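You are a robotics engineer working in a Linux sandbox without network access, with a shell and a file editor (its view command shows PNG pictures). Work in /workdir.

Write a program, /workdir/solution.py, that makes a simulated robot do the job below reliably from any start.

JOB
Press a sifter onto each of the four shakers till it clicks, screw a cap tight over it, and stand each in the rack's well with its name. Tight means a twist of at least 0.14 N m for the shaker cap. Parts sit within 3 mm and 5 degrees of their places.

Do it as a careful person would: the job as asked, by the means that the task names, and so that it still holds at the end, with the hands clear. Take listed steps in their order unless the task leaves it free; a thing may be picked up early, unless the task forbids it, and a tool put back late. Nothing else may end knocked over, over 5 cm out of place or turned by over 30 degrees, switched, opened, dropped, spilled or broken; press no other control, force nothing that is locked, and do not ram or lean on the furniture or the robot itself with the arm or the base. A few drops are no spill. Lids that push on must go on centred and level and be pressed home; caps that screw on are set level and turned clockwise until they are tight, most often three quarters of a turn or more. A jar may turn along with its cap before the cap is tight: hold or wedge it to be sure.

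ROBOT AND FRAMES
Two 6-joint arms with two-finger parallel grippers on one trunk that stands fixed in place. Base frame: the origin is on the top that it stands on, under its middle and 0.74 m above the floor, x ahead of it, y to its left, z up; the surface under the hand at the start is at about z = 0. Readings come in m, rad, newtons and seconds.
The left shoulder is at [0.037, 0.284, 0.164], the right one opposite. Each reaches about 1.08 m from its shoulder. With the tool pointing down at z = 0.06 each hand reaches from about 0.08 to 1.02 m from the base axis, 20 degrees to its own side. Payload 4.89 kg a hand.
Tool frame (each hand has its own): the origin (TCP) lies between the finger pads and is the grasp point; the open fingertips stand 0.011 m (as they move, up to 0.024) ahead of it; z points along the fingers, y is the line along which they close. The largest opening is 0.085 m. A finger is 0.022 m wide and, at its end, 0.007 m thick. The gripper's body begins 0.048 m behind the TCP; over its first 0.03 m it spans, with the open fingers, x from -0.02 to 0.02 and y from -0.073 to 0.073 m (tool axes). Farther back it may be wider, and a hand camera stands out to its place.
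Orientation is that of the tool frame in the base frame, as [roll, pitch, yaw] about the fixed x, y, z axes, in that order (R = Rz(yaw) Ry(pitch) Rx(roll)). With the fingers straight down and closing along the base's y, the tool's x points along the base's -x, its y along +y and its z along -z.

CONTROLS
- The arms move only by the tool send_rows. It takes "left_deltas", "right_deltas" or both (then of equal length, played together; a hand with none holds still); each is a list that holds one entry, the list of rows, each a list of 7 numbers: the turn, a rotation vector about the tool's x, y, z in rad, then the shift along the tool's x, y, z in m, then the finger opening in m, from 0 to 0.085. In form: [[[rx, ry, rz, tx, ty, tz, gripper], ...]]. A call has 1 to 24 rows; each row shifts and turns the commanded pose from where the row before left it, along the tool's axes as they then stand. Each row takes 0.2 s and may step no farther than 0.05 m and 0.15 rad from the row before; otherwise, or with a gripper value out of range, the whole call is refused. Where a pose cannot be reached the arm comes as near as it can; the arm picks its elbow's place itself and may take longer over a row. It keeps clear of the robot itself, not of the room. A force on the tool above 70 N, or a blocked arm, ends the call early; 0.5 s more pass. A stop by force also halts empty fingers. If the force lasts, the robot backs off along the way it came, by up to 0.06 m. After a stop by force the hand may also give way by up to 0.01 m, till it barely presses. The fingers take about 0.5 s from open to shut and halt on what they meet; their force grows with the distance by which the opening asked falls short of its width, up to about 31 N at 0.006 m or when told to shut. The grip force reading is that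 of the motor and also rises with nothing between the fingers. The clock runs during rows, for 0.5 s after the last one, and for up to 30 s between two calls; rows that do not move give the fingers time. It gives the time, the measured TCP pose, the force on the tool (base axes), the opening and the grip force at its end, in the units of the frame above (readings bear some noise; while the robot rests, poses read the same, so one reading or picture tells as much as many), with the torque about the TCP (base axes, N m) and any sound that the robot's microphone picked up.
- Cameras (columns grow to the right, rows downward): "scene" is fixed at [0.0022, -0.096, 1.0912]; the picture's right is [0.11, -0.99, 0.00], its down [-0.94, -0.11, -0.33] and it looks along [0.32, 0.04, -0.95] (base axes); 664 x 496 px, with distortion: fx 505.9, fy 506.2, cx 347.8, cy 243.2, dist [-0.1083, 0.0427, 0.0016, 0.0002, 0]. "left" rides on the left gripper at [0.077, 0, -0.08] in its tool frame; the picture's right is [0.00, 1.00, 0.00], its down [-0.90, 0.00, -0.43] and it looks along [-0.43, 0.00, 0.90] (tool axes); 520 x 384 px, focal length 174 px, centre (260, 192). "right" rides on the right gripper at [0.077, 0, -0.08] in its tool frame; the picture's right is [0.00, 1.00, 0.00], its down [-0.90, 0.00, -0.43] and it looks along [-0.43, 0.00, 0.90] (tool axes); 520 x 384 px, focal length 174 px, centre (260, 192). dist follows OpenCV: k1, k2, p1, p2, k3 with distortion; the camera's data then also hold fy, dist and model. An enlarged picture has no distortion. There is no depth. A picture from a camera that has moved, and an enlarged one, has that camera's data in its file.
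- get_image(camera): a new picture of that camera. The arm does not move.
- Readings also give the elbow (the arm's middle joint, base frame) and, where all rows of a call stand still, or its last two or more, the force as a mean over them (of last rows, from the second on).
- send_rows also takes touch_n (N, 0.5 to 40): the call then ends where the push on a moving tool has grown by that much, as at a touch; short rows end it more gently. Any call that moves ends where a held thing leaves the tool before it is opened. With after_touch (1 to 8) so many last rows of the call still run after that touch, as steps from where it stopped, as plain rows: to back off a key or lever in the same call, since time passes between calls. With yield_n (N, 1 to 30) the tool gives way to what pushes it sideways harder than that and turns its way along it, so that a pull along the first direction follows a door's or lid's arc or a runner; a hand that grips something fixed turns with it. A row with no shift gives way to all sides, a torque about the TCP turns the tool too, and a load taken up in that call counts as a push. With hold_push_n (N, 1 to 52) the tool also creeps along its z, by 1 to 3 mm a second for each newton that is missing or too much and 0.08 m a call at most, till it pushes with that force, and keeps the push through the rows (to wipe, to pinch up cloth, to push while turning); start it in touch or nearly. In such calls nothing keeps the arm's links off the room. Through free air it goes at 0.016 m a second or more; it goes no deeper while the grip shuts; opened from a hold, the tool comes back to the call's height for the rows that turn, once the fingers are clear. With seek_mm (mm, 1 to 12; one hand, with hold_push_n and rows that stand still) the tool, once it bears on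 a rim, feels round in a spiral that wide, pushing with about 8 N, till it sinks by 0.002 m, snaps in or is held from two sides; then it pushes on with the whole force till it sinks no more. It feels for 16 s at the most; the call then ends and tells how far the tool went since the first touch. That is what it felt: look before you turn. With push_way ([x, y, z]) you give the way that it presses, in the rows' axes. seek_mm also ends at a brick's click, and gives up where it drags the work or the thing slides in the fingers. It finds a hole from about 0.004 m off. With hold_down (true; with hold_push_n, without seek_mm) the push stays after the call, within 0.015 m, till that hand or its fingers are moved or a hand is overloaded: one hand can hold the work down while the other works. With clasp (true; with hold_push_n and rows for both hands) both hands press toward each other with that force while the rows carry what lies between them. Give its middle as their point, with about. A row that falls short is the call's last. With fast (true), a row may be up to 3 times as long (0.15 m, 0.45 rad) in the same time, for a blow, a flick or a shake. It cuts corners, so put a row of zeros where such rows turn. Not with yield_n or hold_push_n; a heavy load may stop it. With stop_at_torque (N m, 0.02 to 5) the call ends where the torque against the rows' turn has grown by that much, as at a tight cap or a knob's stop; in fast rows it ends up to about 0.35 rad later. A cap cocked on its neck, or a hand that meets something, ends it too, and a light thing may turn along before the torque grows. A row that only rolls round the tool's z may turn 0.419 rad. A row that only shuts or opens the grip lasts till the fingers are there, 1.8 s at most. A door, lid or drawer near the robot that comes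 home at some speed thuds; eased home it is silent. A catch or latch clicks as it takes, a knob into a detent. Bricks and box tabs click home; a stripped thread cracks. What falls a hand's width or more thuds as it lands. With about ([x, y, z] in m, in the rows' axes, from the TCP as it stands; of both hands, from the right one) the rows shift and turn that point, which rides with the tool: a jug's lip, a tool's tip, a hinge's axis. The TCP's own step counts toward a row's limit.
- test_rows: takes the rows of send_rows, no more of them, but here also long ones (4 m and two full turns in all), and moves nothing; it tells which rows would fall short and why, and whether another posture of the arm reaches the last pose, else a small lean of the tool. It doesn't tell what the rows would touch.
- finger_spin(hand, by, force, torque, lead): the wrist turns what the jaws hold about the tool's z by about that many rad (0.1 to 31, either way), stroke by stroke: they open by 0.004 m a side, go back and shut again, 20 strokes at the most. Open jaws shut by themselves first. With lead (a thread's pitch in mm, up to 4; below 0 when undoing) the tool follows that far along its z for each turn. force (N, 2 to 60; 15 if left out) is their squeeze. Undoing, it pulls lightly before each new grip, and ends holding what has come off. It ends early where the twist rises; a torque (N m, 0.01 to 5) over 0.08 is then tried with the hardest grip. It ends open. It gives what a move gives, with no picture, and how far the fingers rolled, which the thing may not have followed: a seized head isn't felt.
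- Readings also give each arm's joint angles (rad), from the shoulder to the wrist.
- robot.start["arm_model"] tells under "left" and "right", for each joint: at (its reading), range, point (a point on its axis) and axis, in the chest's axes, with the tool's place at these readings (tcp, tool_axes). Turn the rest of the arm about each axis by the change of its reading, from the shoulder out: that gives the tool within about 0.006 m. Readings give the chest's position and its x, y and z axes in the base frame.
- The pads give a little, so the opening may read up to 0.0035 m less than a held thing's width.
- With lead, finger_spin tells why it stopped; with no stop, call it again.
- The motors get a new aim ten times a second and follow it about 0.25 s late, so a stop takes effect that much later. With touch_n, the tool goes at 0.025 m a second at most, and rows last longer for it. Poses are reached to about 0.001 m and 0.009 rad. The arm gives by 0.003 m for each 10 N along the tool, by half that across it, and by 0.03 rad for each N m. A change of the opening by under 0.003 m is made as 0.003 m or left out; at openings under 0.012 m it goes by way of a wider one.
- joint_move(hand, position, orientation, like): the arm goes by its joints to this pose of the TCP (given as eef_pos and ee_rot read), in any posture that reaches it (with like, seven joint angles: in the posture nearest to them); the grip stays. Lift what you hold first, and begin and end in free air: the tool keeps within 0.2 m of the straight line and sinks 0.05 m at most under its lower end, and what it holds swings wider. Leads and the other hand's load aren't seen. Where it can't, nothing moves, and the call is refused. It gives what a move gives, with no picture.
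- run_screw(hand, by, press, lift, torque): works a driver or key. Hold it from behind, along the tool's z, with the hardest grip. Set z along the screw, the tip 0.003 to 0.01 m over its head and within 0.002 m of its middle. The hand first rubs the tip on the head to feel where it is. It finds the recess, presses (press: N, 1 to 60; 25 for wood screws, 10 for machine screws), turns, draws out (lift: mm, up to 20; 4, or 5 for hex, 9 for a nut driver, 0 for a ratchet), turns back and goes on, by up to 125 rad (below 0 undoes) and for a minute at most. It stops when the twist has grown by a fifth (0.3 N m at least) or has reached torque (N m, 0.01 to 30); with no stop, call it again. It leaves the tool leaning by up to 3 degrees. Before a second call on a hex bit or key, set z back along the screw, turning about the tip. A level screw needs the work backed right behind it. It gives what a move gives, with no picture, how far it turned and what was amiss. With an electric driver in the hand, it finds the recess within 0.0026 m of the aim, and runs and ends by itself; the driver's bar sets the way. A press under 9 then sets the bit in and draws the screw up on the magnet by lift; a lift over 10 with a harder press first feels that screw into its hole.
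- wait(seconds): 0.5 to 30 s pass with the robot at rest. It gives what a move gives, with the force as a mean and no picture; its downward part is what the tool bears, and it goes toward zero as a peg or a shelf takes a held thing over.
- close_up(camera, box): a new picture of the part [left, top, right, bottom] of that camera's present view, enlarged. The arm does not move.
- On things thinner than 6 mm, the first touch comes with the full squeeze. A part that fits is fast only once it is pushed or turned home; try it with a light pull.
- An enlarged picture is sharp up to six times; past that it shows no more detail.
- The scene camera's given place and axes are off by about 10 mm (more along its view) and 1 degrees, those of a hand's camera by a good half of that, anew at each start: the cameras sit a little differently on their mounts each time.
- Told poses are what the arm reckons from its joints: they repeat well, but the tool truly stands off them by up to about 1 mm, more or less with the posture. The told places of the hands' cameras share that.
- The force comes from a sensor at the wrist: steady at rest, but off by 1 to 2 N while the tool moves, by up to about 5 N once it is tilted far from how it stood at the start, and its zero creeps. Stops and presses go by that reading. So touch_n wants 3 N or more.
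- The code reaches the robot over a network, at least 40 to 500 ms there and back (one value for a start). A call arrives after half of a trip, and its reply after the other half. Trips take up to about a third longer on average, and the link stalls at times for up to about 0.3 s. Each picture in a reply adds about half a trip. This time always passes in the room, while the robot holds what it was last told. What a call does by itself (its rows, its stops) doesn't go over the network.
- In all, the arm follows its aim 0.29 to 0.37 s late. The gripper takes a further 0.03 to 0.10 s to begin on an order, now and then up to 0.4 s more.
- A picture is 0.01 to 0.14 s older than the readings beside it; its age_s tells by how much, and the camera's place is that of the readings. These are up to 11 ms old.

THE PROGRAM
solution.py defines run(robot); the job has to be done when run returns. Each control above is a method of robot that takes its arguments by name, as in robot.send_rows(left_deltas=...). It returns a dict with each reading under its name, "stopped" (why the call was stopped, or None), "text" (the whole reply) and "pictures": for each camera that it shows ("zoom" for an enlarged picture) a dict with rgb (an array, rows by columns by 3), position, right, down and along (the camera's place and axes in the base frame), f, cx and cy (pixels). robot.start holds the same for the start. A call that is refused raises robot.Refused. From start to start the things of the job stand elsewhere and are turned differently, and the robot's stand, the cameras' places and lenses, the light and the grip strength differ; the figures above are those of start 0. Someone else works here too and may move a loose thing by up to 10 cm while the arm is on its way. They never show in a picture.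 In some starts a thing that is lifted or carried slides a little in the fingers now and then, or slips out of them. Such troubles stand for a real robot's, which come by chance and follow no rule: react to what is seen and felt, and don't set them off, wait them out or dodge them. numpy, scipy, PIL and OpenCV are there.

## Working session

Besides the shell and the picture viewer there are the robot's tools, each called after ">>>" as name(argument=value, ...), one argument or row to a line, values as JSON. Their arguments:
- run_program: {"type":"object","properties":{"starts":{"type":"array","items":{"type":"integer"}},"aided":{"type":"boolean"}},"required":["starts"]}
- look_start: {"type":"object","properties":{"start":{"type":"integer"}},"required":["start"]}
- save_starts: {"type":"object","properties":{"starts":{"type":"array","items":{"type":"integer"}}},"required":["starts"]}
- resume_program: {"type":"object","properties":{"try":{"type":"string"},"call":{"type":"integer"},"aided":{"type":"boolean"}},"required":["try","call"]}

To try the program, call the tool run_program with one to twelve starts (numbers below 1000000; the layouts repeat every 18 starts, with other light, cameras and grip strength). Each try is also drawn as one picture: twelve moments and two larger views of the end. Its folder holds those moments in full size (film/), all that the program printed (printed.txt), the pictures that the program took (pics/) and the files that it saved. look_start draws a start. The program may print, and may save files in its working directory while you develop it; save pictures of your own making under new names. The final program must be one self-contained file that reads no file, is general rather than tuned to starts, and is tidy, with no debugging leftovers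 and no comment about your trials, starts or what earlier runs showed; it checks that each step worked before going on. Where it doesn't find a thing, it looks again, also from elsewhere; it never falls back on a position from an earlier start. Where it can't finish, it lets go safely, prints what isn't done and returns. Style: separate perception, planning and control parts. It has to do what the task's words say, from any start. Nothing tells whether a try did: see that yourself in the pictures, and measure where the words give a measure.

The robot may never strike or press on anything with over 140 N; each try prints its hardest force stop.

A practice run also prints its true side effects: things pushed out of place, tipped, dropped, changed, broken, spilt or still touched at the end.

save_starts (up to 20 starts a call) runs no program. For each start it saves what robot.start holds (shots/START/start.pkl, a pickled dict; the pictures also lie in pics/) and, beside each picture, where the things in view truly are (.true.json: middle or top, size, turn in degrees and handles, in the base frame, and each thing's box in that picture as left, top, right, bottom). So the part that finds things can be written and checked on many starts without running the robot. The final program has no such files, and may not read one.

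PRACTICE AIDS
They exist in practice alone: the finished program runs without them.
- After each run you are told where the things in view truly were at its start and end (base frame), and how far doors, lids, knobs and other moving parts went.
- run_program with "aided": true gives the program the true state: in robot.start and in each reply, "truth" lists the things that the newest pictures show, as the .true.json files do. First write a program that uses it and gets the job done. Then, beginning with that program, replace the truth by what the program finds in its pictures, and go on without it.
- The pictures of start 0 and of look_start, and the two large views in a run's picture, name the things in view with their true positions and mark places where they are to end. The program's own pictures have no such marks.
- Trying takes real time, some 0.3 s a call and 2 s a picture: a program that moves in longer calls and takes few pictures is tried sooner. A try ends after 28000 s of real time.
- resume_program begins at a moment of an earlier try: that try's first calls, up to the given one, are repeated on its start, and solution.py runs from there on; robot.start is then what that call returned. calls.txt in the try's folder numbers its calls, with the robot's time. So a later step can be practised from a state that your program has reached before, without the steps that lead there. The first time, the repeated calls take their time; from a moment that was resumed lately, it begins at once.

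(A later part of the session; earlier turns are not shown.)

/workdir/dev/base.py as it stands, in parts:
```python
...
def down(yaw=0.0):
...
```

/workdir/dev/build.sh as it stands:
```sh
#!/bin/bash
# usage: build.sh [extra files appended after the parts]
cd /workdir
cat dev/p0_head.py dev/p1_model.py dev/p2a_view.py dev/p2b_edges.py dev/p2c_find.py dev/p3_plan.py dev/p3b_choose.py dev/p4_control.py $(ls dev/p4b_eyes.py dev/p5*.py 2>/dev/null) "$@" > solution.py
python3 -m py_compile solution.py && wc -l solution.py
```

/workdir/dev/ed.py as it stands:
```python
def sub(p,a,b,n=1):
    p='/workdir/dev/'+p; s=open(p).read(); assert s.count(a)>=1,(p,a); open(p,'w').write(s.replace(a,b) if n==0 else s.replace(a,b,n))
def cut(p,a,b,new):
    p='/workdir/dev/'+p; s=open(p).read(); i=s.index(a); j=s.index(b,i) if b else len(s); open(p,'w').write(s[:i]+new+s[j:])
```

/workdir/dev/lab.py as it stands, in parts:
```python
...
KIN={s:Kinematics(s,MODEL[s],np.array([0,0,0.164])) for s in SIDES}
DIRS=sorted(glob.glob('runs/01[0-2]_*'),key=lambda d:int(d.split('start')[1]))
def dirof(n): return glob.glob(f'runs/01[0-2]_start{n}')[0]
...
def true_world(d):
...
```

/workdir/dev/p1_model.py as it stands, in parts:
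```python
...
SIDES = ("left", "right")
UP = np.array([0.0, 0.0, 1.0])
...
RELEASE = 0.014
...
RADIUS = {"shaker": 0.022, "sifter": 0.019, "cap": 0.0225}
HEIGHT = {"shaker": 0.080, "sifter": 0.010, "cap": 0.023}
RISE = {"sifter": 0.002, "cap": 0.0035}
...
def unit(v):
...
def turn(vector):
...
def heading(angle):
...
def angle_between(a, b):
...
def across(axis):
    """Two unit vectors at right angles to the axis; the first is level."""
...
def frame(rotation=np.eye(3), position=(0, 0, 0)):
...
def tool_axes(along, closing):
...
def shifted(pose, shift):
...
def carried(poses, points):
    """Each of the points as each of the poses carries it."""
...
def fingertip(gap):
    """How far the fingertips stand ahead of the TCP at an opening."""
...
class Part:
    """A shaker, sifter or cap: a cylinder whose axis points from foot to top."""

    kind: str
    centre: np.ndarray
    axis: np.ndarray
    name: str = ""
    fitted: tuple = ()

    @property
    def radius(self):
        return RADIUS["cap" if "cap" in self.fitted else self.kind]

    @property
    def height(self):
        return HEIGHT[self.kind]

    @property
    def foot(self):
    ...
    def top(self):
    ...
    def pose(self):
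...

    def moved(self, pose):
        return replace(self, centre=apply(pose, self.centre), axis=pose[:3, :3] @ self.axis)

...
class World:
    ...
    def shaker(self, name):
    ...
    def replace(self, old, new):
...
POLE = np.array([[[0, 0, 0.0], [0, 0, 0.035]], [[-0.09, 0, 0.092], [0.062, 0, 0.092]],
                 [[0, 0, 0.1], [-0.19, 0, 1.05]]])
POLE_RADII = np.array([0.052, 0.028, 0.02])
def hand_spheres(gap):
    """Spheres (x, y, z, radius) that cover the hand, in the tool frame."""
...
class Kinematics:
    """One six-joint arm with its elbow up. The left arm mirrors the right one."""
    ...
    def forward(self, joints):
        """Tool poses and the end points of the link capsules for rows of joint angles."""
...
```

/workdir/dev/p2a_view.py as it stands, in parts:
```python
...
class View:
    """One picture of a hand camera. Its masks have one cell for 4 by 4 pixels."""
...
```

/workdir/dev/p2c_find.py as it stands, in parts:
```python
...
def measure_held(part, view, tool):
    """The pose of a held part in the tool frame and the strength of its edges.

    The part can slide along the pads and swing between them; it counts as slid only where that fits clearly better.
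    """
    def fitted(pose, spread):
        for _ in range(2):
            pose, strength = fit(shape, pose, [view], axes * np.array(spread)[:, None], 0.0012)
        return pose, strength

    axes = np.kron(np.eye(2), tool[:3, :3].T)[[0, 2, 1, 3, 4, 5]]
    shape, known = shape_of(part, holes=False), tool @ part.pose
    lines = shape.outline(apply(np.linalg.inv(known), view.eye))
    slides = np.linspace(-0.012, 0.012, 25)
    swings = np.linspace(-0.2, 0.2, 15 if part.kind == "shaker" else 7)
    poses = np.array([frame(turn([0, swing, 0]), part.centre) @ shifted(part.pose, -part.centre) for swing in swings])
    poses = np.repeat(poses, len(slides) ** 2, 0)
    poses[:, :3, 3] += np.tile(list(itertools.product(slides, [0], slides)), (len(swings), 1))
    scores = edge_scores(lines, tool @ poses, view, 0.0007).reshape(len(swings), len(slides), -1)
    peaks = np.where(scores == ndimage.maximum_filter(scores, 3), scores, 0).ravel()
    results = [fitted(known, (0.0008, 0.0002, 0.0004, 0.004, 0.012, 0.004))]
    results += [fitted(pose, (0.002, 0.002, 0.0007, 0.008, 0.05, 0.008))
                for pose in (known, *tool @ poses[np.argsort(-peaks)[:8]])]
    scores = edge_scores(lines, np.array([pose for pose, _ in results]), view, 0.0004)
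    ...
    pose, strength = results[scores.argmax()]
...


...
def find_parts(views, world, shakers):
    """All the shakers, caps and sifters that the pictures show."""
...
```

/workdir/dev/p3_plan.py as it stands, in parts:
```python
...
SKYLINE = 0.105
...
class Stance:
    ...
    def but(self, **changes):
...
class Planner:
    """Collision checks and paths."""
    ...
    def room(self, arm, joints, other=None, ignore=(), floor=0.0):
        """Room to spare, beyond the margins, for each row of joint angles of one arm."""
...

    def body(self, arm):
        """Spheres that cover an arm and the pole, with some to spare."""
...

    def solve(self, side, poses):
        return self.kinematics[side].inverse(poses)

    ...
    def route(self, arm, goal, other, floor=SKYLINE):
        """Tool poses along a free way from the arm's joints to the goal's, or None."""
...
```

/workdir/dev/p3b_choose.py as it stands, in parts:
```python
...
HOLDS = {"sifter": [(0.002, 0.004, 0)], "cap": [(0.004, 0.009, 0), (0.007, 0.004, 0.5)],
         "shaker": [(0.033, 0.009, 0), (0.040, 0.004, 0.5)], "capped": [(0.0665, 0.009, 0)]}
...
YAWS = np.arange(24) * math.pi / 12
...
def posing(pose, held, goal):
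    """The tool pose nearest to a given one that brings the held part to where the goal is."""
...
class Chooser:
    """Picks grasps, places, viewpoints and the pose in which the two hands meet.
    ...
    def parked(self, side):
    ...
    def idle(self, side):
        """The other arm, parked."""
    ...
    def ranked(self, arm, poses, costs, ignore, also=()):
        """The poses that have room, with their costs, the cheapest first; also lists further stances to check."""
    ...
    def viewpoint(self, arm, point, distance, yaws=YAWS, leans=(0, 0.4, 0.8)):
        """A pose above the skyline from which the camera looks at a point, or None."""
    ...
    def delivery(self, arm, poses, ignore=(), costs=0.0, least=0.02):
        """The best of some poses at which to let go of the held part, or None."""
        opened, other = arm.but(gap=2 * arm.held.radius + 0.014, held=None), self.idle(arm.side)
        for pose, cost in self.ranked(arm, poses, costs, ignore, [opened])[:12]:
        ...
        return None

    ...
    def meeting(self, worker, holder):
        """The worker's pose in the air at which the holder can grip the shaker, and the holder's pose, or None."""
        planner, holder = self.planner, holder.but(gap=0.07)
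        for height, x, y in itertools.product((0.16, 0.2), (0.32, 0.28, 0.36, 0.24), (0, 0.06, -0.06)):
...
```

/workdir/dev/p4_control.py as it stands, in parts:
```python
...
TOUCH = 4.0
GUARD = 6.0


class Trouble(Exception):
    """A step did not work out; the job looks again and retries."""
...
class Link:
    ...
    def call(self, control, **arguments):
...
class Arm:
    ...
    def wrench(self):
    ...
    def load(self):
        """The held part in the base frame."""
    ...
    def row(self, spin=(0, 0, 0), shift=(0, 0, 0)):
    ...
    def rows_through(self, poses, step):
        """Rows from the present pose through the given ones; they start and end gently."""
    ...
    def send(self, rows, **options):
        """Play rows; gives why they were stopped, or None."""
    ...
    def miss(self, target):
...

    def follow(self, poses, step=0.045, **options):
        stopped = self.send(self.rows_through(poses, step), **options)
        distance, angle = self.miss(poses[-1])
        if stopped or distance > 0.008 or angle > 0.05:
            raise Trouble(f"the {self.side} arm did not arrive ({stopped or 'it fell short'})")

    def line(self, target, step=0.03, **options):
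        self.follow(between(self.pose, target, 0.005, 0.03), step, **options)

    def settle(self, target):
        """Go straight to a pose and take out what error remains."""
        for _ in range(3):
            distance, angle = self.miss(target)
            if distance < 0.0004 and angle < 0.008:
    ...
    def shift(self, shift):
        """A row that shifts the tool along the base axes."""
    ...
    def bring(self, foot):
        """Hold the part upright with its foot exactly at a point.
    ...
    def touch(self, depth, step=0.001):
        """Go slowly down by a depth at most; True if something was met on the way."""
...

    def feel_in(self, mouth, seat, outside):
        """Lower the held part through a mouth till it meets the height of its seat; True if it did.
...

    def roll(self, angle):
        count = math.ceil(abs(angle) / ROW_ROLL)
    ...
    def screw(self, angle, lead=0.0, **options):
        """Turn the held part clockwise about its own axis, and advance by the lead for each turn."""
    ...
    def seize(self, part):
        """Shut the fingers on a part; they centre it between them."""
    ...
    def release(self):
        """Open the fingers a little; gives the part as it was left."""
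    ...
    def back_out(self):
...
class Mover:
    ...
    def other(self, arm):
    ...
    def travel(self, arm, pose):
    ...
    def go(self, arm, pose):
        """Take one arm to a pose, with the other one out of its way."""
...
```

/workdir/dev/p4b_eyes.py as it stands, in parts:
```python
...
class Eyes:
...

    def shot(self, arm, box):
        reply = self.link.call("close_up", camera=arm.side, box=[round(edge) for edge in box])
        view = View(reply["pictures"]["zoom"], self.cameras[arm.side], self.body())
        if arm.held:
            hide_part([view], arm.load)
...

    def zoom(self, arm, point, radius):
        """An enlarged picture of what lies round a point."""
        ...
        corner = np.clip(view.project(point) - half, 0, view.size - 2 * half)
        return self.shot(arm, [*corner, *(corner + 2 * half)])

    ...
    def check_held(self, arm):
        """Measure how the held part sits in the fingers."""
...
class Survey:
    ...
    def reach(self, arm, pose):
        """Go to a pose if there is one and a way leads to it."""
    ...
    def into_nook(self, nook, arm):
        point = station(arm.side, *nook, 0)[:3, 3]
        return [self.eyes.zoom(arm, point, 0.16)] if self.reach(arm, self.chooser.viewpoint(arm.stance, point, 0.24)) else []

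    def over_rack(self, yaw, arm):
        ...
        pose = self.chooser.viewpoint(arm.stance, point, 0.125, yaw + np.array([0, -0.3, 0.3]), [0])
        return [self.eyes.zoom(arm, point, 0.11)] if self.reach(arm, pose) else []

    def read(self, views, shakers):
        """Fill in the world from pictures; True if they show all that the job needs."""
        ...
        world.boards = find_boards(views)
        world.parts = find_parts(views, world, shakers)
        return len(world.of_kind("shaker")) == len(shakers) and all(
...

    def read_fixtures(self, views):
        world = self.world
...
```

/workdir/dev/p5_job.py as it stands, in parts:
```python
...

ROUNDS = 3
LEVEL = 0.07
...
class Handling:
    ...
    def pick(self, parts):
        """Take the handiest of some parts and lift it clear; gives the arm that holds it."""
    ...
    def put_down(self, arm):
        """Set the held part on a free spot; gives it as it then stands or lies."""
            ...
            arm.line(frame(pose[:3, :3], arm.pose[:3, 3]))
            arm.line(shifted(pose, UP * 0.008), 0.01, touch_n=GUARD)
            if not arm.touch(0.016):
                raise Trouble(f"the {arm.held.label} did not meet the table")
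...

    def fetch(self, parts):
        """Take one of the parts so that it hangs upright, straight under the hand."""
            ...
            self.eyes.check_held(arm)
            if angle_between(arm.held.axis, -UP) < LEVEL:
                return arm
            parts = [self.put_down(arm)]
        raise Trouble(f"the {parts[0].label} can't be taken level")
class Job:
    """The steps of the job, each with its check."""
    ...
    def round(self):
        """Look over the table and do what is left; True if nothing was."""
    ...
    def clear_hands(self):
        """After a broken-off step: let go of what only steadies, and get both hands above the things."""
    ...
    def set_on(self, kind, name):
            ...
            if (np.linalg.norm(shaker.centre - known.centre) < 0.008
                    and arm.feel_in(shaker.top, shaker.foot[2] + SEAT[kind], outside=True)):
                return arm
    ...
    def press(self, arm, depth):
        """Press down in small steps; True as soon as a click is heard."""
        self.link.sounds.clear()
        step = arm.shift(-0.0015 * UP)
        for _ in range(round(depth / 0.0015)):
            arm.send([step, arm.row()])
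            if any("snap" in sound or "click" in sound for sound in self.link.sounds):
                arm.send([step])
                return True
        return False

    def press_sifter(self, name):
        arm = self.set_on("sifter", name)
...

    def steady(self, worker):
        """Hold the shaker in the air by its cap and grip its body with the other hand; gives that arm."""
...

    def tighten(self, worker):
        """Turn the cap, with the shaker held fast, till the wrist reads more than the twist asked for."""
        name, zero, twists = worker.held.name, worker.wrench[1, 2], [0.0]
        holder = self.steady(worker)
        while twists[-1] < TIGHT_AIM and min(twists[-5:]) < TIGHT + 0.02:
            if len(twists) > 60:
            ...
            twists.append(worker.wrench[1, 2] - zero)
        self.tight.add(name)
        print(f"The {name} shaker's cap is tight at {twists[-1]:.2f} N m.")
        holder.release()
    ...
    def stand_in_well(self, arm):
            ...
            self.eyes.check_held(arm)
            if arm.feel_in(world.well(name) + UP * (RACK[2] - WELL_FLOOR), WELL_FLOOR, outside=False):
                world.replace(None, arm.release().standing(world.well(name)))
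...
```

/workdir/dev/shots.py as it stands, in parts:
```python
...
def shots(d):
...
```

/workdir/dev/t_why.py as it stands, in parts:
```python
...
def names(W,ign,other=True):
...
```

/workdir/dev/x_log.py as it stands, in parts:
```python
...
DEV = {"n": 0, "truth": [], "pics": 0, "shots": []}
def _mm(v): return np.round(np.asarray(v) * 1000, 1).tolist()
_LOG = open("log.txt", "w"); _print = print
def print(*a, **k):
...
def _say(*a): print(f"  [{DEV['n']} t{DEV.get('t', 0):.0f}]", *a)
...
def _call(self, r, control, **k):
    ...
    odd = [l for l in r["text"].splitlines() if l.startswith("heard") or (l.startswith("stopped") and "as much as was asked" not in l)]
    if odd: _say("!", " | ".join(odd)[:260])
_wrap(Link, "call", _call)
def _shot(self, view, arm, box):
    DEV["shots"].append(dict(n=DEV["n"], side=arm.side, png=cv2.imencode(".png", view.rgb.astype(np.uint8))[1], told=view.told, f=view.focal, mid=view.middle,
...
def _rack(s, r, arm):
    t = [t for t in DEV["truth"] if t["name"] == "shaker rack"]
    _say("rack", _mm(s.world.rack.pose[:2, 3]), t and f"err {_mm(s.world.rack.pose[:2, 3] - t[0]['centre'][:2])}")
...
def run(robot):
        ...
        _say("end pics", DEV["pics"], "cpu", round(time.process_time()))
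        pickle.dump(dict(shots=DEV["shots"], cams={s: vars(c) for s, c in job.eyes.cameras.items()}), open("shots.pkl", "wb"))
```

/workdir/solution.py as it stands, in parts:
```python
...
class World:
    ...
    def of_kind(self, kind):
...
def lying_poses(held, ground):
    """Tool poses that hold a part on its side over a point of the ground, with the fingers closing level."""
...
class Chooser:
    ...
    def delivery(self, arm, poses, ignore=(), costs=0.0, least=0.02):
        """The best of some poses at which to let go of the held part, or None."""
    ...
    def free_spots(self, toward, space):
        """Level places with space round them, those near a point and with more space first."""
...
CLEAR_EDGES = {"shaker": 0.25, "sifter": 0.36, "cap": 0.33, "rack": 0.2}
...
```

```bash
cd /workdir; python3 - <<'E'
exec(open('dev/ed.py').read())
sub('p2c_find.py','''    swings = np.linspace(-0.2, 0.2, 15 if part.kind == "shaker" else 7)
''','''    glass = part.kind == "shaker" and "cap" not in part.fitted
    swings = [0] if glass else np.linspace(-0.2, 0.2, 15 if part.kind == "shaker" else 7)
''')
sub('p2c_find.py','(0.002, 0.002, 0.0007, 0.008, 0.05, 0.008))','(0.002, 0.002, 0.0007, 0.008, 0.008 if glass else 0.05, 0.008))')
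sub('p2c_find.py','''it counts as slid only where that fits clearly better.
''','''it counts as slid only where that fits clearly better.
    A bare shaker's glass shows too little to tell a swing from a slide.
''')
# masks
cut('p3_plan.py','    def body(self, arm):','    def solve(','''    def hand(self, arm):
        """Spheres that cover a hand, with some to spare."""
        hand = hand_spheres(arm.gap)
        return np.column_stack([carried(self.kinematics[arm.side].forward(arm.joints)[0], hand)[0], hand[:, 3] + 0.002])

    def body(self, arm):
        """Spheres that cover an arm and the pole, with some to spare."""
        links = self.kinematics[arm.side].forward(arm.joints)[1][0]
        spheres = [self.hand(arm), [(*(links[0, 1] + 0.055 * heading(yaw)), 0.028) for yaw in np.arange(12) * math.pi / 6]]
        for (start, end), radius in zip(np.vstack([links[1:], POLE]), np.append(Kinematics.LINK_RADII[1:], POLE_RADII)):
            count = 2 + int(np.linalg.norm(end - start) / 0.03)
            spheres.append(np.column_stack([np.linspace(start, end, count), np.full(count, radius + 0.01)]))
        return np.vstack(spheres)

''')
sub('p4b_eyes.py','''    def shot(self, arm, box):
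        reply = self.link.call("close_up", camera=arm.side, box=[round(edge) for edge in box])
        view = View(reply["pictures"]["zoom"], self.cameras[arm.side], self.body())
''','''    def shot(self, arm, box, near=False):
        """An enlarged picture; if it is of something near, only the hand can be in the way."""
        reply = self.link.call("close_up", camera=arm.side, box=[round(edge) for edge in box])
        body = self.mover.planner.hand(arm.stance) if near else self.body()
        view = View(reply["pictures"]["zoom"], self.cameras[arm.side], body)
''')
sub('p4b_eyes.py','def zoom(self, arm, point, radius):','def zoom(self, arm, point, radius, near=True):')
sub('p4b_eyes.py','return self.shot(arm, [*corner, *(corner + 2 * half)])','return self.shot(arm, [*corner, *(corner + 2 * half)], near)')
sub('p4b_eyes.py','''        return [self.eyes.zoom(arm, point, 0.16)] if self.reach(arm, self.chooser.viewpoint(arm.stance, point, 0.24)) else []''',
'''        pose = self.chooser.viewpoint(arm.stance, point, 0.24)
        return [self.eyes.zoom(arm, point, 0.16, near=False)] if self.reach(arm, pose) else []''')
sub('p4b_eyes.py','self.eyes.zoom(arm, point, 0.11)','self.eyes.zoom(arm, point, 0.11, near=False)')
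sub('x_log.py','def _shot(self, view, arm, box):','def _shot(self, view, arm, box, near=False):')
cut('p4b_eyes.py','        world.parts = find_parts(','    def read_fixtures','''        held = [arm.held for arm in self.mover.arms.values() if arm.held]
        world.parts = find_parts(views, world, [shaker for shaker in shakers if all(part.name != shaker.name for part in held)])
        kinds = [part.kind for part in world.parts + held]
        return kinds.count("shaker") == len(shakers) and all(
            kinds.count(kind) >= sum(kind not in shaker.fitted for shaker in shakers) for kind in RISE)

''')
# follow
cut('p4_control.py','    def follow(','    def line(','''    def follow(self, poses, step=0.045, **options):
        target = poses[-1]
        for _ in range(2):
            stopped = self.send(self.rows_through(poses, step), **options)
            distance, angle = self.miss(target)
            if not stopped and distance < 0.004 and angle < 0.05:
                return
            if stopped or distance > 0.02 or angle > 0.1:
                break
            poses = [target]
        raise Trouble(f"the {self.side} arm did not arrive ({stopped or 'it fell short'})")

''')
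sub('p4_control.py','GUARD = 6.0\n','GUARD = 6.0\nGIVE = 0.0003\n')
sub('p4_control.py','''    def roll(self''','''    def ease_off(self):
        """Rise till the tool no longer presses down."""
        self.send([self.shift(UP * GIVE * max(self.wrench[0, 2] - 2, 0) / 2)] * 2)

    def roll(self''')
sub('p5_job.py','''                arm.send([step])
                return True
        return False
''','''                arm.send([step])
                break
        arm.ease_off()
        return clicked()
''')
sub('p5_job.py','''        self.link.sounds.clear()
''','''        def clicked():
            return any("snap" in sound or "click" in sound for sound in self.link.sounds)

        self.link.sounds.clear()
''')
sub('p5_job.py','''            if any("snap" in sound or "click" in sound for sound in self.link.sounds):
                arm.send''','''            if clicked():
                arm.send''')
sub('p5_job.py','"""Press down in small steps; True as soon as a click is heard."""','"""Press down in small steps till a click is heard; True if it was."""')
sub('p5_job.py','''        self.tight.add(name)
''','''        worker.screw(0.08)
        self.tight.add(name)
''')
sub('p5_job.py','''shifted(pose, UP * 0.008), 0.01, touch_n=GUARD)
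            if not arm.touch(0.016):''','''shifted(pose, UP * 0.012), 0.01, touch_n=GUARD)
            if not arm.touch(0.024):''')
# feel_in moves to Handling with a re-check of the held part
cut('p4_control.py','    def feel_in(','    def ease_off(','''    def borne_side(self, free):
        """The level direction from the held part's middle toward where it bears on something under it."""
        self.send([self.shift(-0.0015 * UP), self.row(), self.row()])
        force, torque = self.wrench - free
        torque -= np.cross(self.load.foot - self.pose[:3, 3], force)
        return unit(np.cross(force, torque) * [1, 1, 0] + 1e-9)

''')
sub('p5_job.py','''    def fetch(self''','''    def feel_in(self, arm, mouth, seat, outside):
        """Lower the held part through a mouth till it meets the height of its seat; True if it did.

        Where it lands on the rim instead, the torque tells on which side, and it is set off a little:
        toward that side if it goes outside the rim, away from it if it goes inside.
        """
        for _ in range(6):
            arm.bring(mouth + UP * 0.003)
            free = arm.wrench
            if not arm.touch(mouth[2] - seat + 0.007):
                return False
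            if abs(arm.load.foot[2] - seat) < 0.003:
                return True
            side, known = arm.borne_side(free), arm.held
            arm.send([arm.shift(UP * 0.003)] * 2 + [arm.shift(UP * (mouth[2] + 0.006 - arm.load.foot[2]))])
            self.eyes.check_held(arm)
            if np.linalg.norm(arm.held.centre - known.centre) < 0.002:
                arm.held, mouth = known, mouth + (0.0008 if outside else -0.0008) * side
        return False

    def fetch(self''')
sub('p5_job.py','arm.feel_in(shaker.top,','self.handling.feel_in(arm, shaker.top,')
sub('p5_job.py','arm.feel_in(world.well','self.handling.feel_in(arm, world.well')
# flipped discs and the handover
sub('p1_model.py','''    """A shaker, sifter or cap: a cylinder whose axis points from foot to top."""''','''    """A shaker, sifter or cap: a cylinder whose axis points from foot to top.

    fitted: what a shaker has got on it. flipped: a sifter or cap has its open side at the top.
    """''')
sub('p1_model.py','''    fitted: tuple = ()
''','''    fitted: tuple = ()
    flipped: bool = False
''')
sub('p1_model.py','''    def moved(self, pose):''','''    def reversed(self):
        """The same sifter or cap with its other face taken for the top."""
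        return replace(self, axis=-self.axis, flipped=not self.flipped)

    def moved(self, pose):''')
s=open('dev/p3b_choose.py').read()
s+='''
    def handover(self, giver, taker):
        """The poses in the air at which two hands that face each other both grip a sifter or cap, or None."""
        planner, part = self.planner, giver.held
        taker = taker.but(gap=2 * part.radius + RELEASE)
        depth = fingertip(taker.gap) + part.height / 2 - max(HOLDS[part.kind][0][0], 0.003)
        first, second = across(part.axis)
        closing = unit(np.cross(part.axis, [0, 1, 0]))
        grips = [frame(tool_axes(part.axis, side * closing), part.centre - (depth - part.height) * -part.axis) for side in (1, -1)]
        return grips
'''
E
grep -n "def hinders" -B3 dev/p3_plan.py | head
```

```text
60-                result[chunk] = self._room(arm, joints[chunk], other, ignore, floor)
61-        return result
62-
63:    def hinders(self, part, sides=SIDES):
```

```bash
cd /workdir; cat >> dev/p3b_choose.py <<'E'

    def handover(self, giver, taker):
        """Level poses in the air at which the two hands face each other and grip a disc crosswise, or None."""
        planner, part = self.planner, giver.held.reversed()
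        opened, taker = (arm.but(gap=2 * part.radius + RELEASE, held=None) for arm in (giver, taker))
        reach = part.foot + part.axis * (HOLDS[part.kind][0][0] + fingertip(2 * part.radius))
        grips = [frame(tool_axes(-part.axis, side * unit(np.cross(part.axis, [0, 1, 0]))), reach) for side in (1, -1)]
        turns = [tool_axes(heading(yaw), turn(heading(yaw) * roll) @ UP) for yaw in YAWS for roll in YAWS[::3]]
        for height, x in itertools.product((0.22, 0.28), (0.34, 0.3, 0.38, 0.26)):
            poses = np.array([frame(axes, (x, 0, height)) for axes in turns])
            for (pose, _), grip in itertools.product(self.ranked(giver, poses, 0.0, ()), grips):
                joints = planner.solve(giver.side, pose)[0]
                line = np.array([pose @ grip @ frame(position=-back * UP) for back in (0, 0.03, 0.06, 0.09)])
                if min(planner.room(giver, joints, floor=SKYLINE).min(),
                       planner.room(taker, planner.solve(taker.side, line), opened.but(joints=joints), floor=SKYLINE).min()) > 0:
                    return pose, pose @ grip
        return None
E
python3 - <<'E'
exec(open('/workdir/dev/ed.py').read())
cut('p5_job.py','    def steady(self, worker):','    def tighten(','')
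sub('p5_job.py','''    def fetch(self''','''    def meet(self, arm, meeting, part):
        """Hold a part out in the air and grip it with the other hand too, as the part that is given; gives that arm."""
        if not meeting:
            raise Trouble("the two hands find no place to meet")
        other, (pose, grip) = self.mover.other(arm), meeting
        goal = arm.held.moved(pose)
        self.mover.go(arm, pose)
        self.eyes.check_held(arm)
        arm.settle(posing(pose, arm.held, goal))
        other.grip(2 * part.radius + RELEASE)
        self.mover.travel(other, shifted(grip, -0.08 * grip[:3, 2]))
        other.retreat = other.pose[:3, 3]
        other.line(grip, 0.01, touch_n=GUARD)
        other.settle(grip)
        other.seize(part.moved(pose))
        return other

    def turn_over(self, giver):
        """Pass a sifter or cap to the other hand, which takes it from its far side; gives that arm."""
        meeting = self.chooser.handover(giver.stance, self.mover.other(giver).stance)
        taker = self.meet(giver, meeting, giver.held.reversed())
        giver.release()
        taker.back_out()
        return taker

    def fetch(self''')
sub('p5_job.py','''        holder = self.steady(worker)
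''','''        meeting = self.chooser.meeting(worker.stance, self.mover.other(worker).stance)
        holder = self.handling.meet(worker, meeting, worker.held)
''')
sub('p5_job.py','''            if angle_between(arm.held.axis, -UP) < LEVEL:
                return arm
''','''            if arm.held.flipped and angle_between(arm.held.axis, -UP) < LEVEL:
                arm = self.turn_over(arm)
                self.eyes.check_held(arm)
            if angle_between(arm.held.axis, -UP) < LEVEL:
                return arm
''')
sub('p3b_choose.py','holder.but(gap=0.07)','holder.but(gap=2 * worker.held.radius + RELEASE)')
sub('p3b_choose.py','2 * arm.held.radius + 0.014','2 * arm.held.radius + RELEASE')
sub('x_log.py','''    if odd: _say(''','''    if "left_eef_pos" in r and control != "close_up":
        for s in SIDES:
            rows = k.get(s + "_deltas")
            if rows: _print(DEV["n"], DEV["t"], s, len(rows[0]), "sum", np.sum(rows[0], 0)[:6].round(4).tolist(), rows[0][-1][6], {a: b for a, b in k.items() if "deltas" not in a}, "->",
                            *[r[s + "_" + n] for n in ("eef_pos", "ee_rot", "ft_force", "wrist_torque", "finger_gap")], file=_CALLS, flush=True)
    if odd: _say(''')
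sub('x_log.py','_LOG = open(','_CALLS = open("moves.txt", "w"); _LOG = open(')
E
cat > /tmp/a.py <<'E'
exec(open('dev/shots.py').read())
for d in DIRS[::3]:
    W=true_world(d); P=Planner(KIN,W); C=Chooser(P)
    for side in SIDES:
        for kind in RISE:
            part=Part(kind,np.array([0,0,fingertip(2*RADIUS[kind])+HOLDS[kind][0][0]-HEIGHT[kind]/2]),-UP,flipped=True)
            g=C.parked(side).but(gap=2*part.radius,held=part); t0=time.time(); r=C.handover(g,C.idle(side))
            if r is None: print(d,side,kind,None); continue
            j=P.solve(side,r[0])[0]; back=shifted(r[1],-.08*r[1][:3,2]); ro=P.route(g,j,C.idle(side)); ro2=P.route(C.idle(side).but(gap=.06),P.solve(C.idle(side).side,back)[0],g.but(joints=j))
            print(d[-8:],side,kind,r[0][:3,3],r[0][:3,2].round(2),r[0][:3,0].round(1),j.round(1),P.solve(C.idle(side).side,r[1])[0].round(1),ro is not None,ro2 is not None,round(time.time()-t0,1))
E
python3 /tmp/a.py
```

```text
runs/010_start1 left sifter None
runs/010_start1 left cap None
runs/010_start1 right sifter None
runs/010_start1 right cap None
runs/011_start20 left sifter None
runs/011_start20 left cap None
runs/011_start20 right sifter None
runs/011_start20 right cap None
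runs/011_start23 left sifter None
runs/011_start23 left cap None
runs/011_start23 right sifter None
runs/011_start23 right cap None
runs/011_start27 left sifter None
runs/011_start27 left cap None
runs/011_start27 right sifter None
runs/011_start27 right cap None
runs/012_start30 left sifter None
runs/012_start30 left cap None
runs/012_start30 right sifter None
runs/012_start30 right cap None
runs/012_start33 left sifter None
runs/012_start33 left cap None
runs/012_start33 right sifter None
runs/012_start33 right cap None
```

```bash
cd /workdir; cat > /tmp/a.py <<'E'
exec(open('dev/shots.py').read())
W=true_world(dirof(18)); P=Planner(KIN,W); C=Chooser(P)
print(KIN['right'].limits.round(2).tolist())
for x,z in itertools.product((.25,.34,.42),(.22,.32,.42)):
    out=[]
    for el in (0,-.4,.4,-.8,.8):
        ok={}
        for side,sg in (('left',1),('right',-1)):
            a=C.parked(side).but(gap=.06); o=[]
            for yaw in YAWS:
                d=sg*(heading(yaw)*math.cos(el)+UP*math.sin(el)); f,s=across(d)
                poses=np.array([frame(tool_axes(d,math.cos(r)*f+math.sin(r)*s),(x,0,z)) for r in YAWS[::3]])
                o.append((P.room(a,P.solve(side,poses),floor=SKYLINE)>0).sum())
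            ok[side]=np.array(o)
        both=np.minimum(ok['left'],ok['right']); out.append(f"el{el}: "+' '.join(f'{k*15}:{b}' for k,b in enumerate(both) if b))
        if el==0: out.append('L '+''.join(map(str,ok['left'])))
    print(x,z,' | '.join(out))
E
python3 /tmp/a.py
```

```text
[[-2.97, 2.97], [-1.66, 1.95], [0.03, 2.86], [-1.15, 4.76], [-2.97, 2.97], [-3.05, 3.05]]
0.25 0.22 el0: 45:5 60:5 75:5 90:6 105:5 120:5 135:5 | L 000555677770007700000000 | el-0.4:  | el0.4:  | el-0.8:  | el0.8: 
0.25 0.32 el0: 45:2 60:3 75:1 90:5 105:1 120:3 135:2 210:7 225:7 315:7 330:7 | L 000231566777777700077770 | el-0.4: 45:6 60:6 285:7 300:8 315:7 330:8 | el0.4: 120:6 135:6 225:7 240:8 255:7 | el-0.8:  | el0.8: 
0.25 0.42 el0: 210:7 225:7 315:7 330:7 | L 000000004677777700077770 | el-0.4: 15:2 30:5 45:5 60:1 210:8 225:7 240:8 285:7 300:8 315:7 330:8 345:6 | el0.4: 120:1 135:5 150:5 165:2 195:6 210:8 225:7 240:8 255:7 300:8 315:7 330:8 | el-0.8: 30:8 45:5 300:8 315:7 | el0.8: 135:5 150:8 225:7 240:8
0.34 0.22 el0: 75:5 90:5 105:5 | L 000055560000000070000000 | el-0.4:  | el0.4:  | el-0.8:  | el0.8: 
0.34 0.32 el0: 120:1 225:7 240:7 300:7 315:7 | L 000000016000000770077776 | el-0.4: 285:8 | el0.4:  | el-0.8:  | el0.8: 
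0.34 0.42 el0: 210:7 225:7 240:7 300:7 315:7 330:7 | L 300000000000007770077776 | el-0.4: 195:6 210:8 225:7 240:7 285:8 300:7 315:7 | el0.4: 225:7 240:7 255:8 300:7 315:7 330:8 345:6 | el-0.8:  | el0.8: 
0.42 0.22 el0: 90:1 | L 000023100000000000000000 | el-0.4:  | el0.4:  | el-0.8:  | el0.8: 
0.42 0.32 el0: 240:7 300:7 | L 500000000000000070077777 | el-0.4:  | el0.4:  | el-0.8:  | el0.8: 
0.42 0.42 el0: 240:7 300:7 | L 600000000000000070077777 | el-0.4: 225:7 240:7 285:8 | el0.4: 255:8 300:7 315:7 | el-0.8:  | el0.8: 
```

```bash
cd /workdir; python3 - <<'E'
exec(open('/workdir/dev/ed.py').read())
sub('p3b_choose.py','itertools.product((0.22, 0.28), (0.34, 0.3, 0.38, 0.26))','itertools.product((0.32, 0.38), (0.3, 0.34, 0.26))')
E
cat > /tmp/a.py <<'E'
exec(open('dev/shots.py').read())
for d in DIRS[::3]:
    W=true_world(d); P=Planner(KIN,W); C=Chooser(P)
    for side in SIDES:
        for kind in RISE:
            part=Part(kind,np.array([0,0,fingertip(2*RADIUS[kind])+HOLDS[kind][0][0]-HEIGHT[kind]/2]),-UP,flipped=True)
            g=C.parked(side).but(gap=2*part.radius,held=part); t0=time.time(); r=C.handover(g,C.idle(side))
            if r is None: print(d,side,kind,None); continue
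            j=P.solve(side,r[0])[0]; back=shifted(r[1],-.08*r[1][:3,2]); ro=P.route(g,j,C.idle(side)); ro2=P.route(C.idle(side).but(gap=.06),P.solve(C.idle(side).side,back)[0],g.but(joints=j))
            print(d[-8:],side,kind,r[0][:3,3],r[0][:3,2].round(2),r[0][:3,0].round(1),j.round(1),P.solve(C.idle(side).side,r[1])[0].round(1),ro is not None,ro2 is not None,round(time.time()-t0,1))
E
python3 /tmp/a.py
```

```text
0_start1 left sifter [0.3  0.   0.32] [-0.87 -0.5   0.  ] [0. 0. 1.] [0.3 0.4 1.6 0.4 0.7 0. ] [ 1.1  0.2  2.5  4.3  2.1 -1.6] True True 0.4
0_start1 left cap [0.3  0.   0.32] [-0.87 -0.5   0.  ] [0. 0. 1.] [0.3 0.4 1.6 0.4 0.7 0. ] [ 1.1  0.2  2.5  4.3  2.1 -1.6] True True 0.4
0_start1 right sifter [0.3  0.   0.32] [-0.87  0.5   0.  ] [-0. -0.  1.] [ 0.3  0.4  1.6  0.4  0.7 -0. ] [1.1 0.2 2.5 4.3 2.1 1.6] True True 0.5
0_start1 right cap [0.3  0.   0.32] [-0.87  0.5   0.  ] [-0. -0.  1.] [ 0.3  0.4  1.6  0.4  0.7 -0. ] [1.1 0.2 2.5 4.3 2.1 1.6] True True 0.6
_start20 left sifter [0.3  0.   0.32] [-0.87 -0.5   0.  ] [0. 0. 1.] [0.3 0.4 1.6 0.4 0.7 0. ] [ 1.1  0.2  2.5  4.3  2.1 -1.6] True True 0.3
_start20 left cap [0.3  0.   0.32] [-0.87 -0.5   0.  ] [0. 0. 1.] [0.3 0.4 1.6 0.4 0.7 0. ] [ 1.1  0.2  2.5  4.3  2.1 -1.6] True True 0.3
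_start20 right sifter [0.3  0.   0.32] [-0.87  0.5   0.  ] [-0. -0.  1.] [ 0.3  0.4  1.6  0.4  0.7 -0. ] [1.1 0.2 2.5 4.3 2.1 1.6] True True 0.4
_start20 right cap [0.3  0.   0.32] [-0.87  0.5   0.  ] [-0. -0.  1.] [ 0.3  0.4  1.6  0.4  0.7 -0. ] [1.1 0.2 2.5 4.3 2.1 1.6] True True 0.5
_start23 left sifter [0.3  0.   0.32] [-0.87 -0.5   0.  ] [0. 0. 1.] [0.3 0.4 1.6 0.4 0.7 0. ] [ 1.1  0.2  2.5  4.3  2.1 -1.6] True True 0.3
_start23 left cap [0.3  0.   0.32] [-0.87 -0.5   0.  ] [0. 0. 1.] [0.3 0.4 1.6 0.4 0.7 0. ] [ 1.1  0.2  2.5  4.3  2.1 -1.6] True True 0.3
_start23 right sifter [0.3  0.   0.32] [-0.87  0.5   0.  ] [-0. -0.  1.] [ 0.3  0.4  1.6  0.4  0.7 -0. ] [1.1 0.2 2.5 4.3 2.1 1.6] True True 0.5
_start23 right cap [0.3  0.   0.32] [-0.87  0.5   0.  ] [-0. -0.  1.] [ 0.3  0.4  1.6  0.4  0.7 -0. ] [1.1 0.2 2.5 4.3 2.1 1.6] True True 0.5
_start27 left sifter [0.3  0.   0.32] [-0.87 -0.5   0.  ] [0. 0. 1.] [0.3 0.4 1.6 0.4 0.7 0. ] [ 1.1  0.2  2.5  4.3  2.1 -1.6] True True 0.4
_start27 left cap [0.3  0.   0.32] [-0.87 -0.5   0.  ] [0. 0. 1.] [0.3 0.4 1.6 0.4 0.7 0. ] [ 1.1  0.2  2.5  4.3  2.1 -1.6] True True 0.3
_start27 right sifter [0.3  0.   0.32] [-0.87  0.5   0.  ] [-0. -0.  1.] [ 0.3  0.4  1.6  0.4  0.7 -0. ] [1.1 0.2 2.5 4.3 2.1 1.6] True True 0.5
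_start27 right cap [0.3  0.   0.32] [-0.87  0.5   0.  ] [-0. -0.  1.] [ 0.3  0.4  1.6  0.4  0.7 -0. ] [1.1 0.2 2.5 4.3 2.1 1.6] True True 0.6
_start30 left sifter [0.3  0.   0.32] [-0.87 -0.5   0.  ] [0. 0. 1.] [0.3 0.4 1.6 0.4 0.7 0. ] [ 1.1  0.2  2.5  4.3  2.1 -1.6] True True 0.3
_start30 left cap [0.3  0.   0.32] [-0.87 -0.5   0.  ] [0. 0. 1.] [0.3 0.4 1.6 0.4 0.7 0. ] [ 1.1  0.2  2.5  4.3  2.1 -1.6] True True 0.3
_start30 right sifter [0.3  0.   0.32] [-0.87  0.5   0.  ] [-0. -0.  1.] [ 0.3  0.4  1.6  0.4  0.7 -0. ] [1.1 0.2 2.5 4.3 2.1 1.6] True True 0.5
_start30 right cap [0.3  0.   0.32] [-0.87  0.5   0.  ] [-0. -0.  1.] [ 0.3  0.4  1.6  0.4  0.7 -0. ] [1.1 0.2 2.5 4.3 2.1 1.6] True True 0.6
_start33 left sifter [0.3  0.   0.32] [-0.87 -0.5   0.  ] [0. 0. 1.] [0.3 0.4 1.6 0.4 0.7 0. ] [ 1.1  0.2  2.5  4.3  2.1 -1.6] True True 0.4
_start33 left cap [0.3  0.   0.32] [-0.87 -0.5   0.  ] [0. 0. 1.] [0.3 0.4 1.6 0.4 0.7 0. ] [ 1.1  0.2  2.5  4.3  2.1 -1.6] True True 0.4
_start33 right sifter [0.3  0.   0.32] [-0.87  0.5   0.  ] [-0. -0.  1.] [ 0.3  0.4  1.6  0.4  0.7 -0. ] [1.1 0.2 2.5 4.3 2.1 1.6] True True 0.6
_start33 right cap [0.3  0.   0.32] [-0.87  0.5   0.  ] [-0. -0.  1.] [ 0.3  0.4  1.6  0.4  0.7 -0. ] [1.1 0.2 2.5 4.3 2.1 1.6] True True 0.6
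```

```bash
cd /workdir; cat > dev/x_flip.py <<'E'

_plain_run = run
def run(robot):
    rack = [t for t in robot.start.get("truth", []) if t["name"] == "shaker rack"]
    if not rack or np.linalg.norm(np.array(rack[0]["centre"][:2]) - (0.35, 0.04)) > 0.002:
        return _plain_run(robot)
    global grasp_poses
    job = Job(robot); H, M, W, C, E = job.handling, job.mover, job.world, job.chooser, job.eyes
    CLEAR_EDGES.update(shaker=0.0)
    try:
        for arm in M.arms.values(): arm.retreat = np.maximum(arm.pose[:3, 3], [-9, -9, .35])
        job.clear_hands(); job.survey.run(list(job.shakers.values()))
        done = []
        for kind in ("cap", "sifter"):
            arm = H.fetch([p for p in W.of_kind(kind) if p not in done])
            arm = H.turn_over(arm); _say("turned", arm.side)
            E.check_held(arm)
            done.append(H.put_down(arm)); E.zoom(arm, done[-1].centre, 0.05); _say("flipped at", done[-1].centre)
        plain = grasp_poses
        def leaning(part):
            poses, costs = plain(part)
            return poses, costs + 20 * (np.abs(poses[:, 2, 2]) > 0.62)
        for kind in ("cap", "sifter"):
            grasp_poses = leaning
            arm = H.pick([p for p in W.of_kind(kind) if p not in done and p.tilt < .1])
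            grasp_poses = plain
            spot = next(s for s in C.free_spots(np.array([.36, -.25, 0]), .05) if C.delivery(arm.stance, lying_poses(arm.held, s)))
            plan = C.delivery(arm.stance, lying_poses(arm.held, spot))
            C.put_down = lambda stance: plan
            done.append(H.put_down(arm)); E.zoom(arm, done[-1].centre, 0.05); _say("lying at", done[-1].centre, done[-1].axis)
        job.clear_hands(); job.survey.run(list(job.shakers.values()))
        for part in done:
            for arm in M.arms.values():
                for yaws in (YAWS[:8], YAWS[8:16], YAWS[16:]):
                    if job.survey.reach(arm, C.viewpoint(arm.stance, part.centre, 0.13, yaws)): E.zoom(arm, part.centre, 0.05); _say("look", part.kind)
    except Exception:
        print(traceback.format_exc())
    finally:
        pickle.dump(dict(shots=DEV["shots"], cams={s: vars(c) for s, c in job.eyes.cameras.items()}), open("shots.pkl", "wb"))
E
sed -i 's/^ROUNDS = 3/ROUNDS = 6/' dev/p5_job.py; dev/build.sh dev/x_log.py dev/x_flip.py; python3 -m pyflakes solution.py 2>&1 | head; python3 - <<'E'
import pickle,glob
for d in sorted(glob.glob('/workdir/runs/01[0-2]_*')):
    log,things=pickle.load(open(d+'/data.pkl','rb'))
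    print(d.split('start')[1],[t['centre'][:2] for t in things if t['name']=='shaker rack'][:1],end='; ')
E
```

```text
2369 solution.py
python3.13: No module named pyflakes
1 [[0.324, -0.051]]; 6 [[0.35, 0.04]]; 18 [[0.314, 0.03]]; 20 [[0.345, -0.065]]; 21 [[0.35, 0.04]]; 22 [[0.322, 0.001]]; 23 [[0.382, 0.144]]; 25 [[0.352, 0.022]]; 27 [[0.37, -0.037]]; 28 [[0.35, 0.09]]; 26 [[0.374, 0.048]]; 29 [[0.35, 0.04]]; 30 [[0.345, -0.011]]; 31 [[0.259, 0.074]]; 32 [[0.327, 0.024]]; 33 [[0.337, 0.046]]; 34 [[0.341, -0.109]]; 35 [[0.356, -0.091]]; 
```

```bash
cd /workdir; python3 - <<'E'
exec(open('/workdir/dev/ed.py').read())
cut('x_flip.py','    rack = [t','        return _plain','''    if not any(np.linalg.norm(np.array(t["centre"][:2]) - (0.233, 0.001)) < 0.002 for t in robot.start.get("truth", [])):
''')
E
dev/build.sh dev/x_log.py dev/x_flip.py; cat > dev/undef.py <<'E'
import ast,builtins,sys
src=open('/workdir/solution.py').read(); t=ast.parse(src)
defs=set(dir(builtins)); uses={}; attrs=set(); names={}
for n in ast.walk(t):
    if isinstance(n,(ast.FunctionDef,ast.ClassDef)): defs.add(n.name); names[n.name]=n.lineno
    elif isinstance(n,ast.arg): defs.add(n.arg)
    elif isinstance(n,ast.alias): defs.add((n.asname or n.name).split('.')[0]); names[(n.asname or n.name)]=0
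    elif isinstance(n,ast.ExceptHandler) and n.name: defs.add(n.name)
    elif isinstance(n,ast.Name):
        if isinstance(n.ctx,ast.Store): defs.add(n.id); names.setdefault(n.id,n.lineno)
        else: uses[n.id]=n.lineno
    elif isinstance(n,ast.Attribute): attrs.add(n.attr)
print('undefined',{k:v for k,v in uses.items() if k not in defs})
print('unused',{k:v for k,v in names.items() if k not in uses and k not in attrs and not k.startswith('_')})
E
python3 dev/undef.py
```

```text
2368 solution.py
undefined {}
unused {}
```

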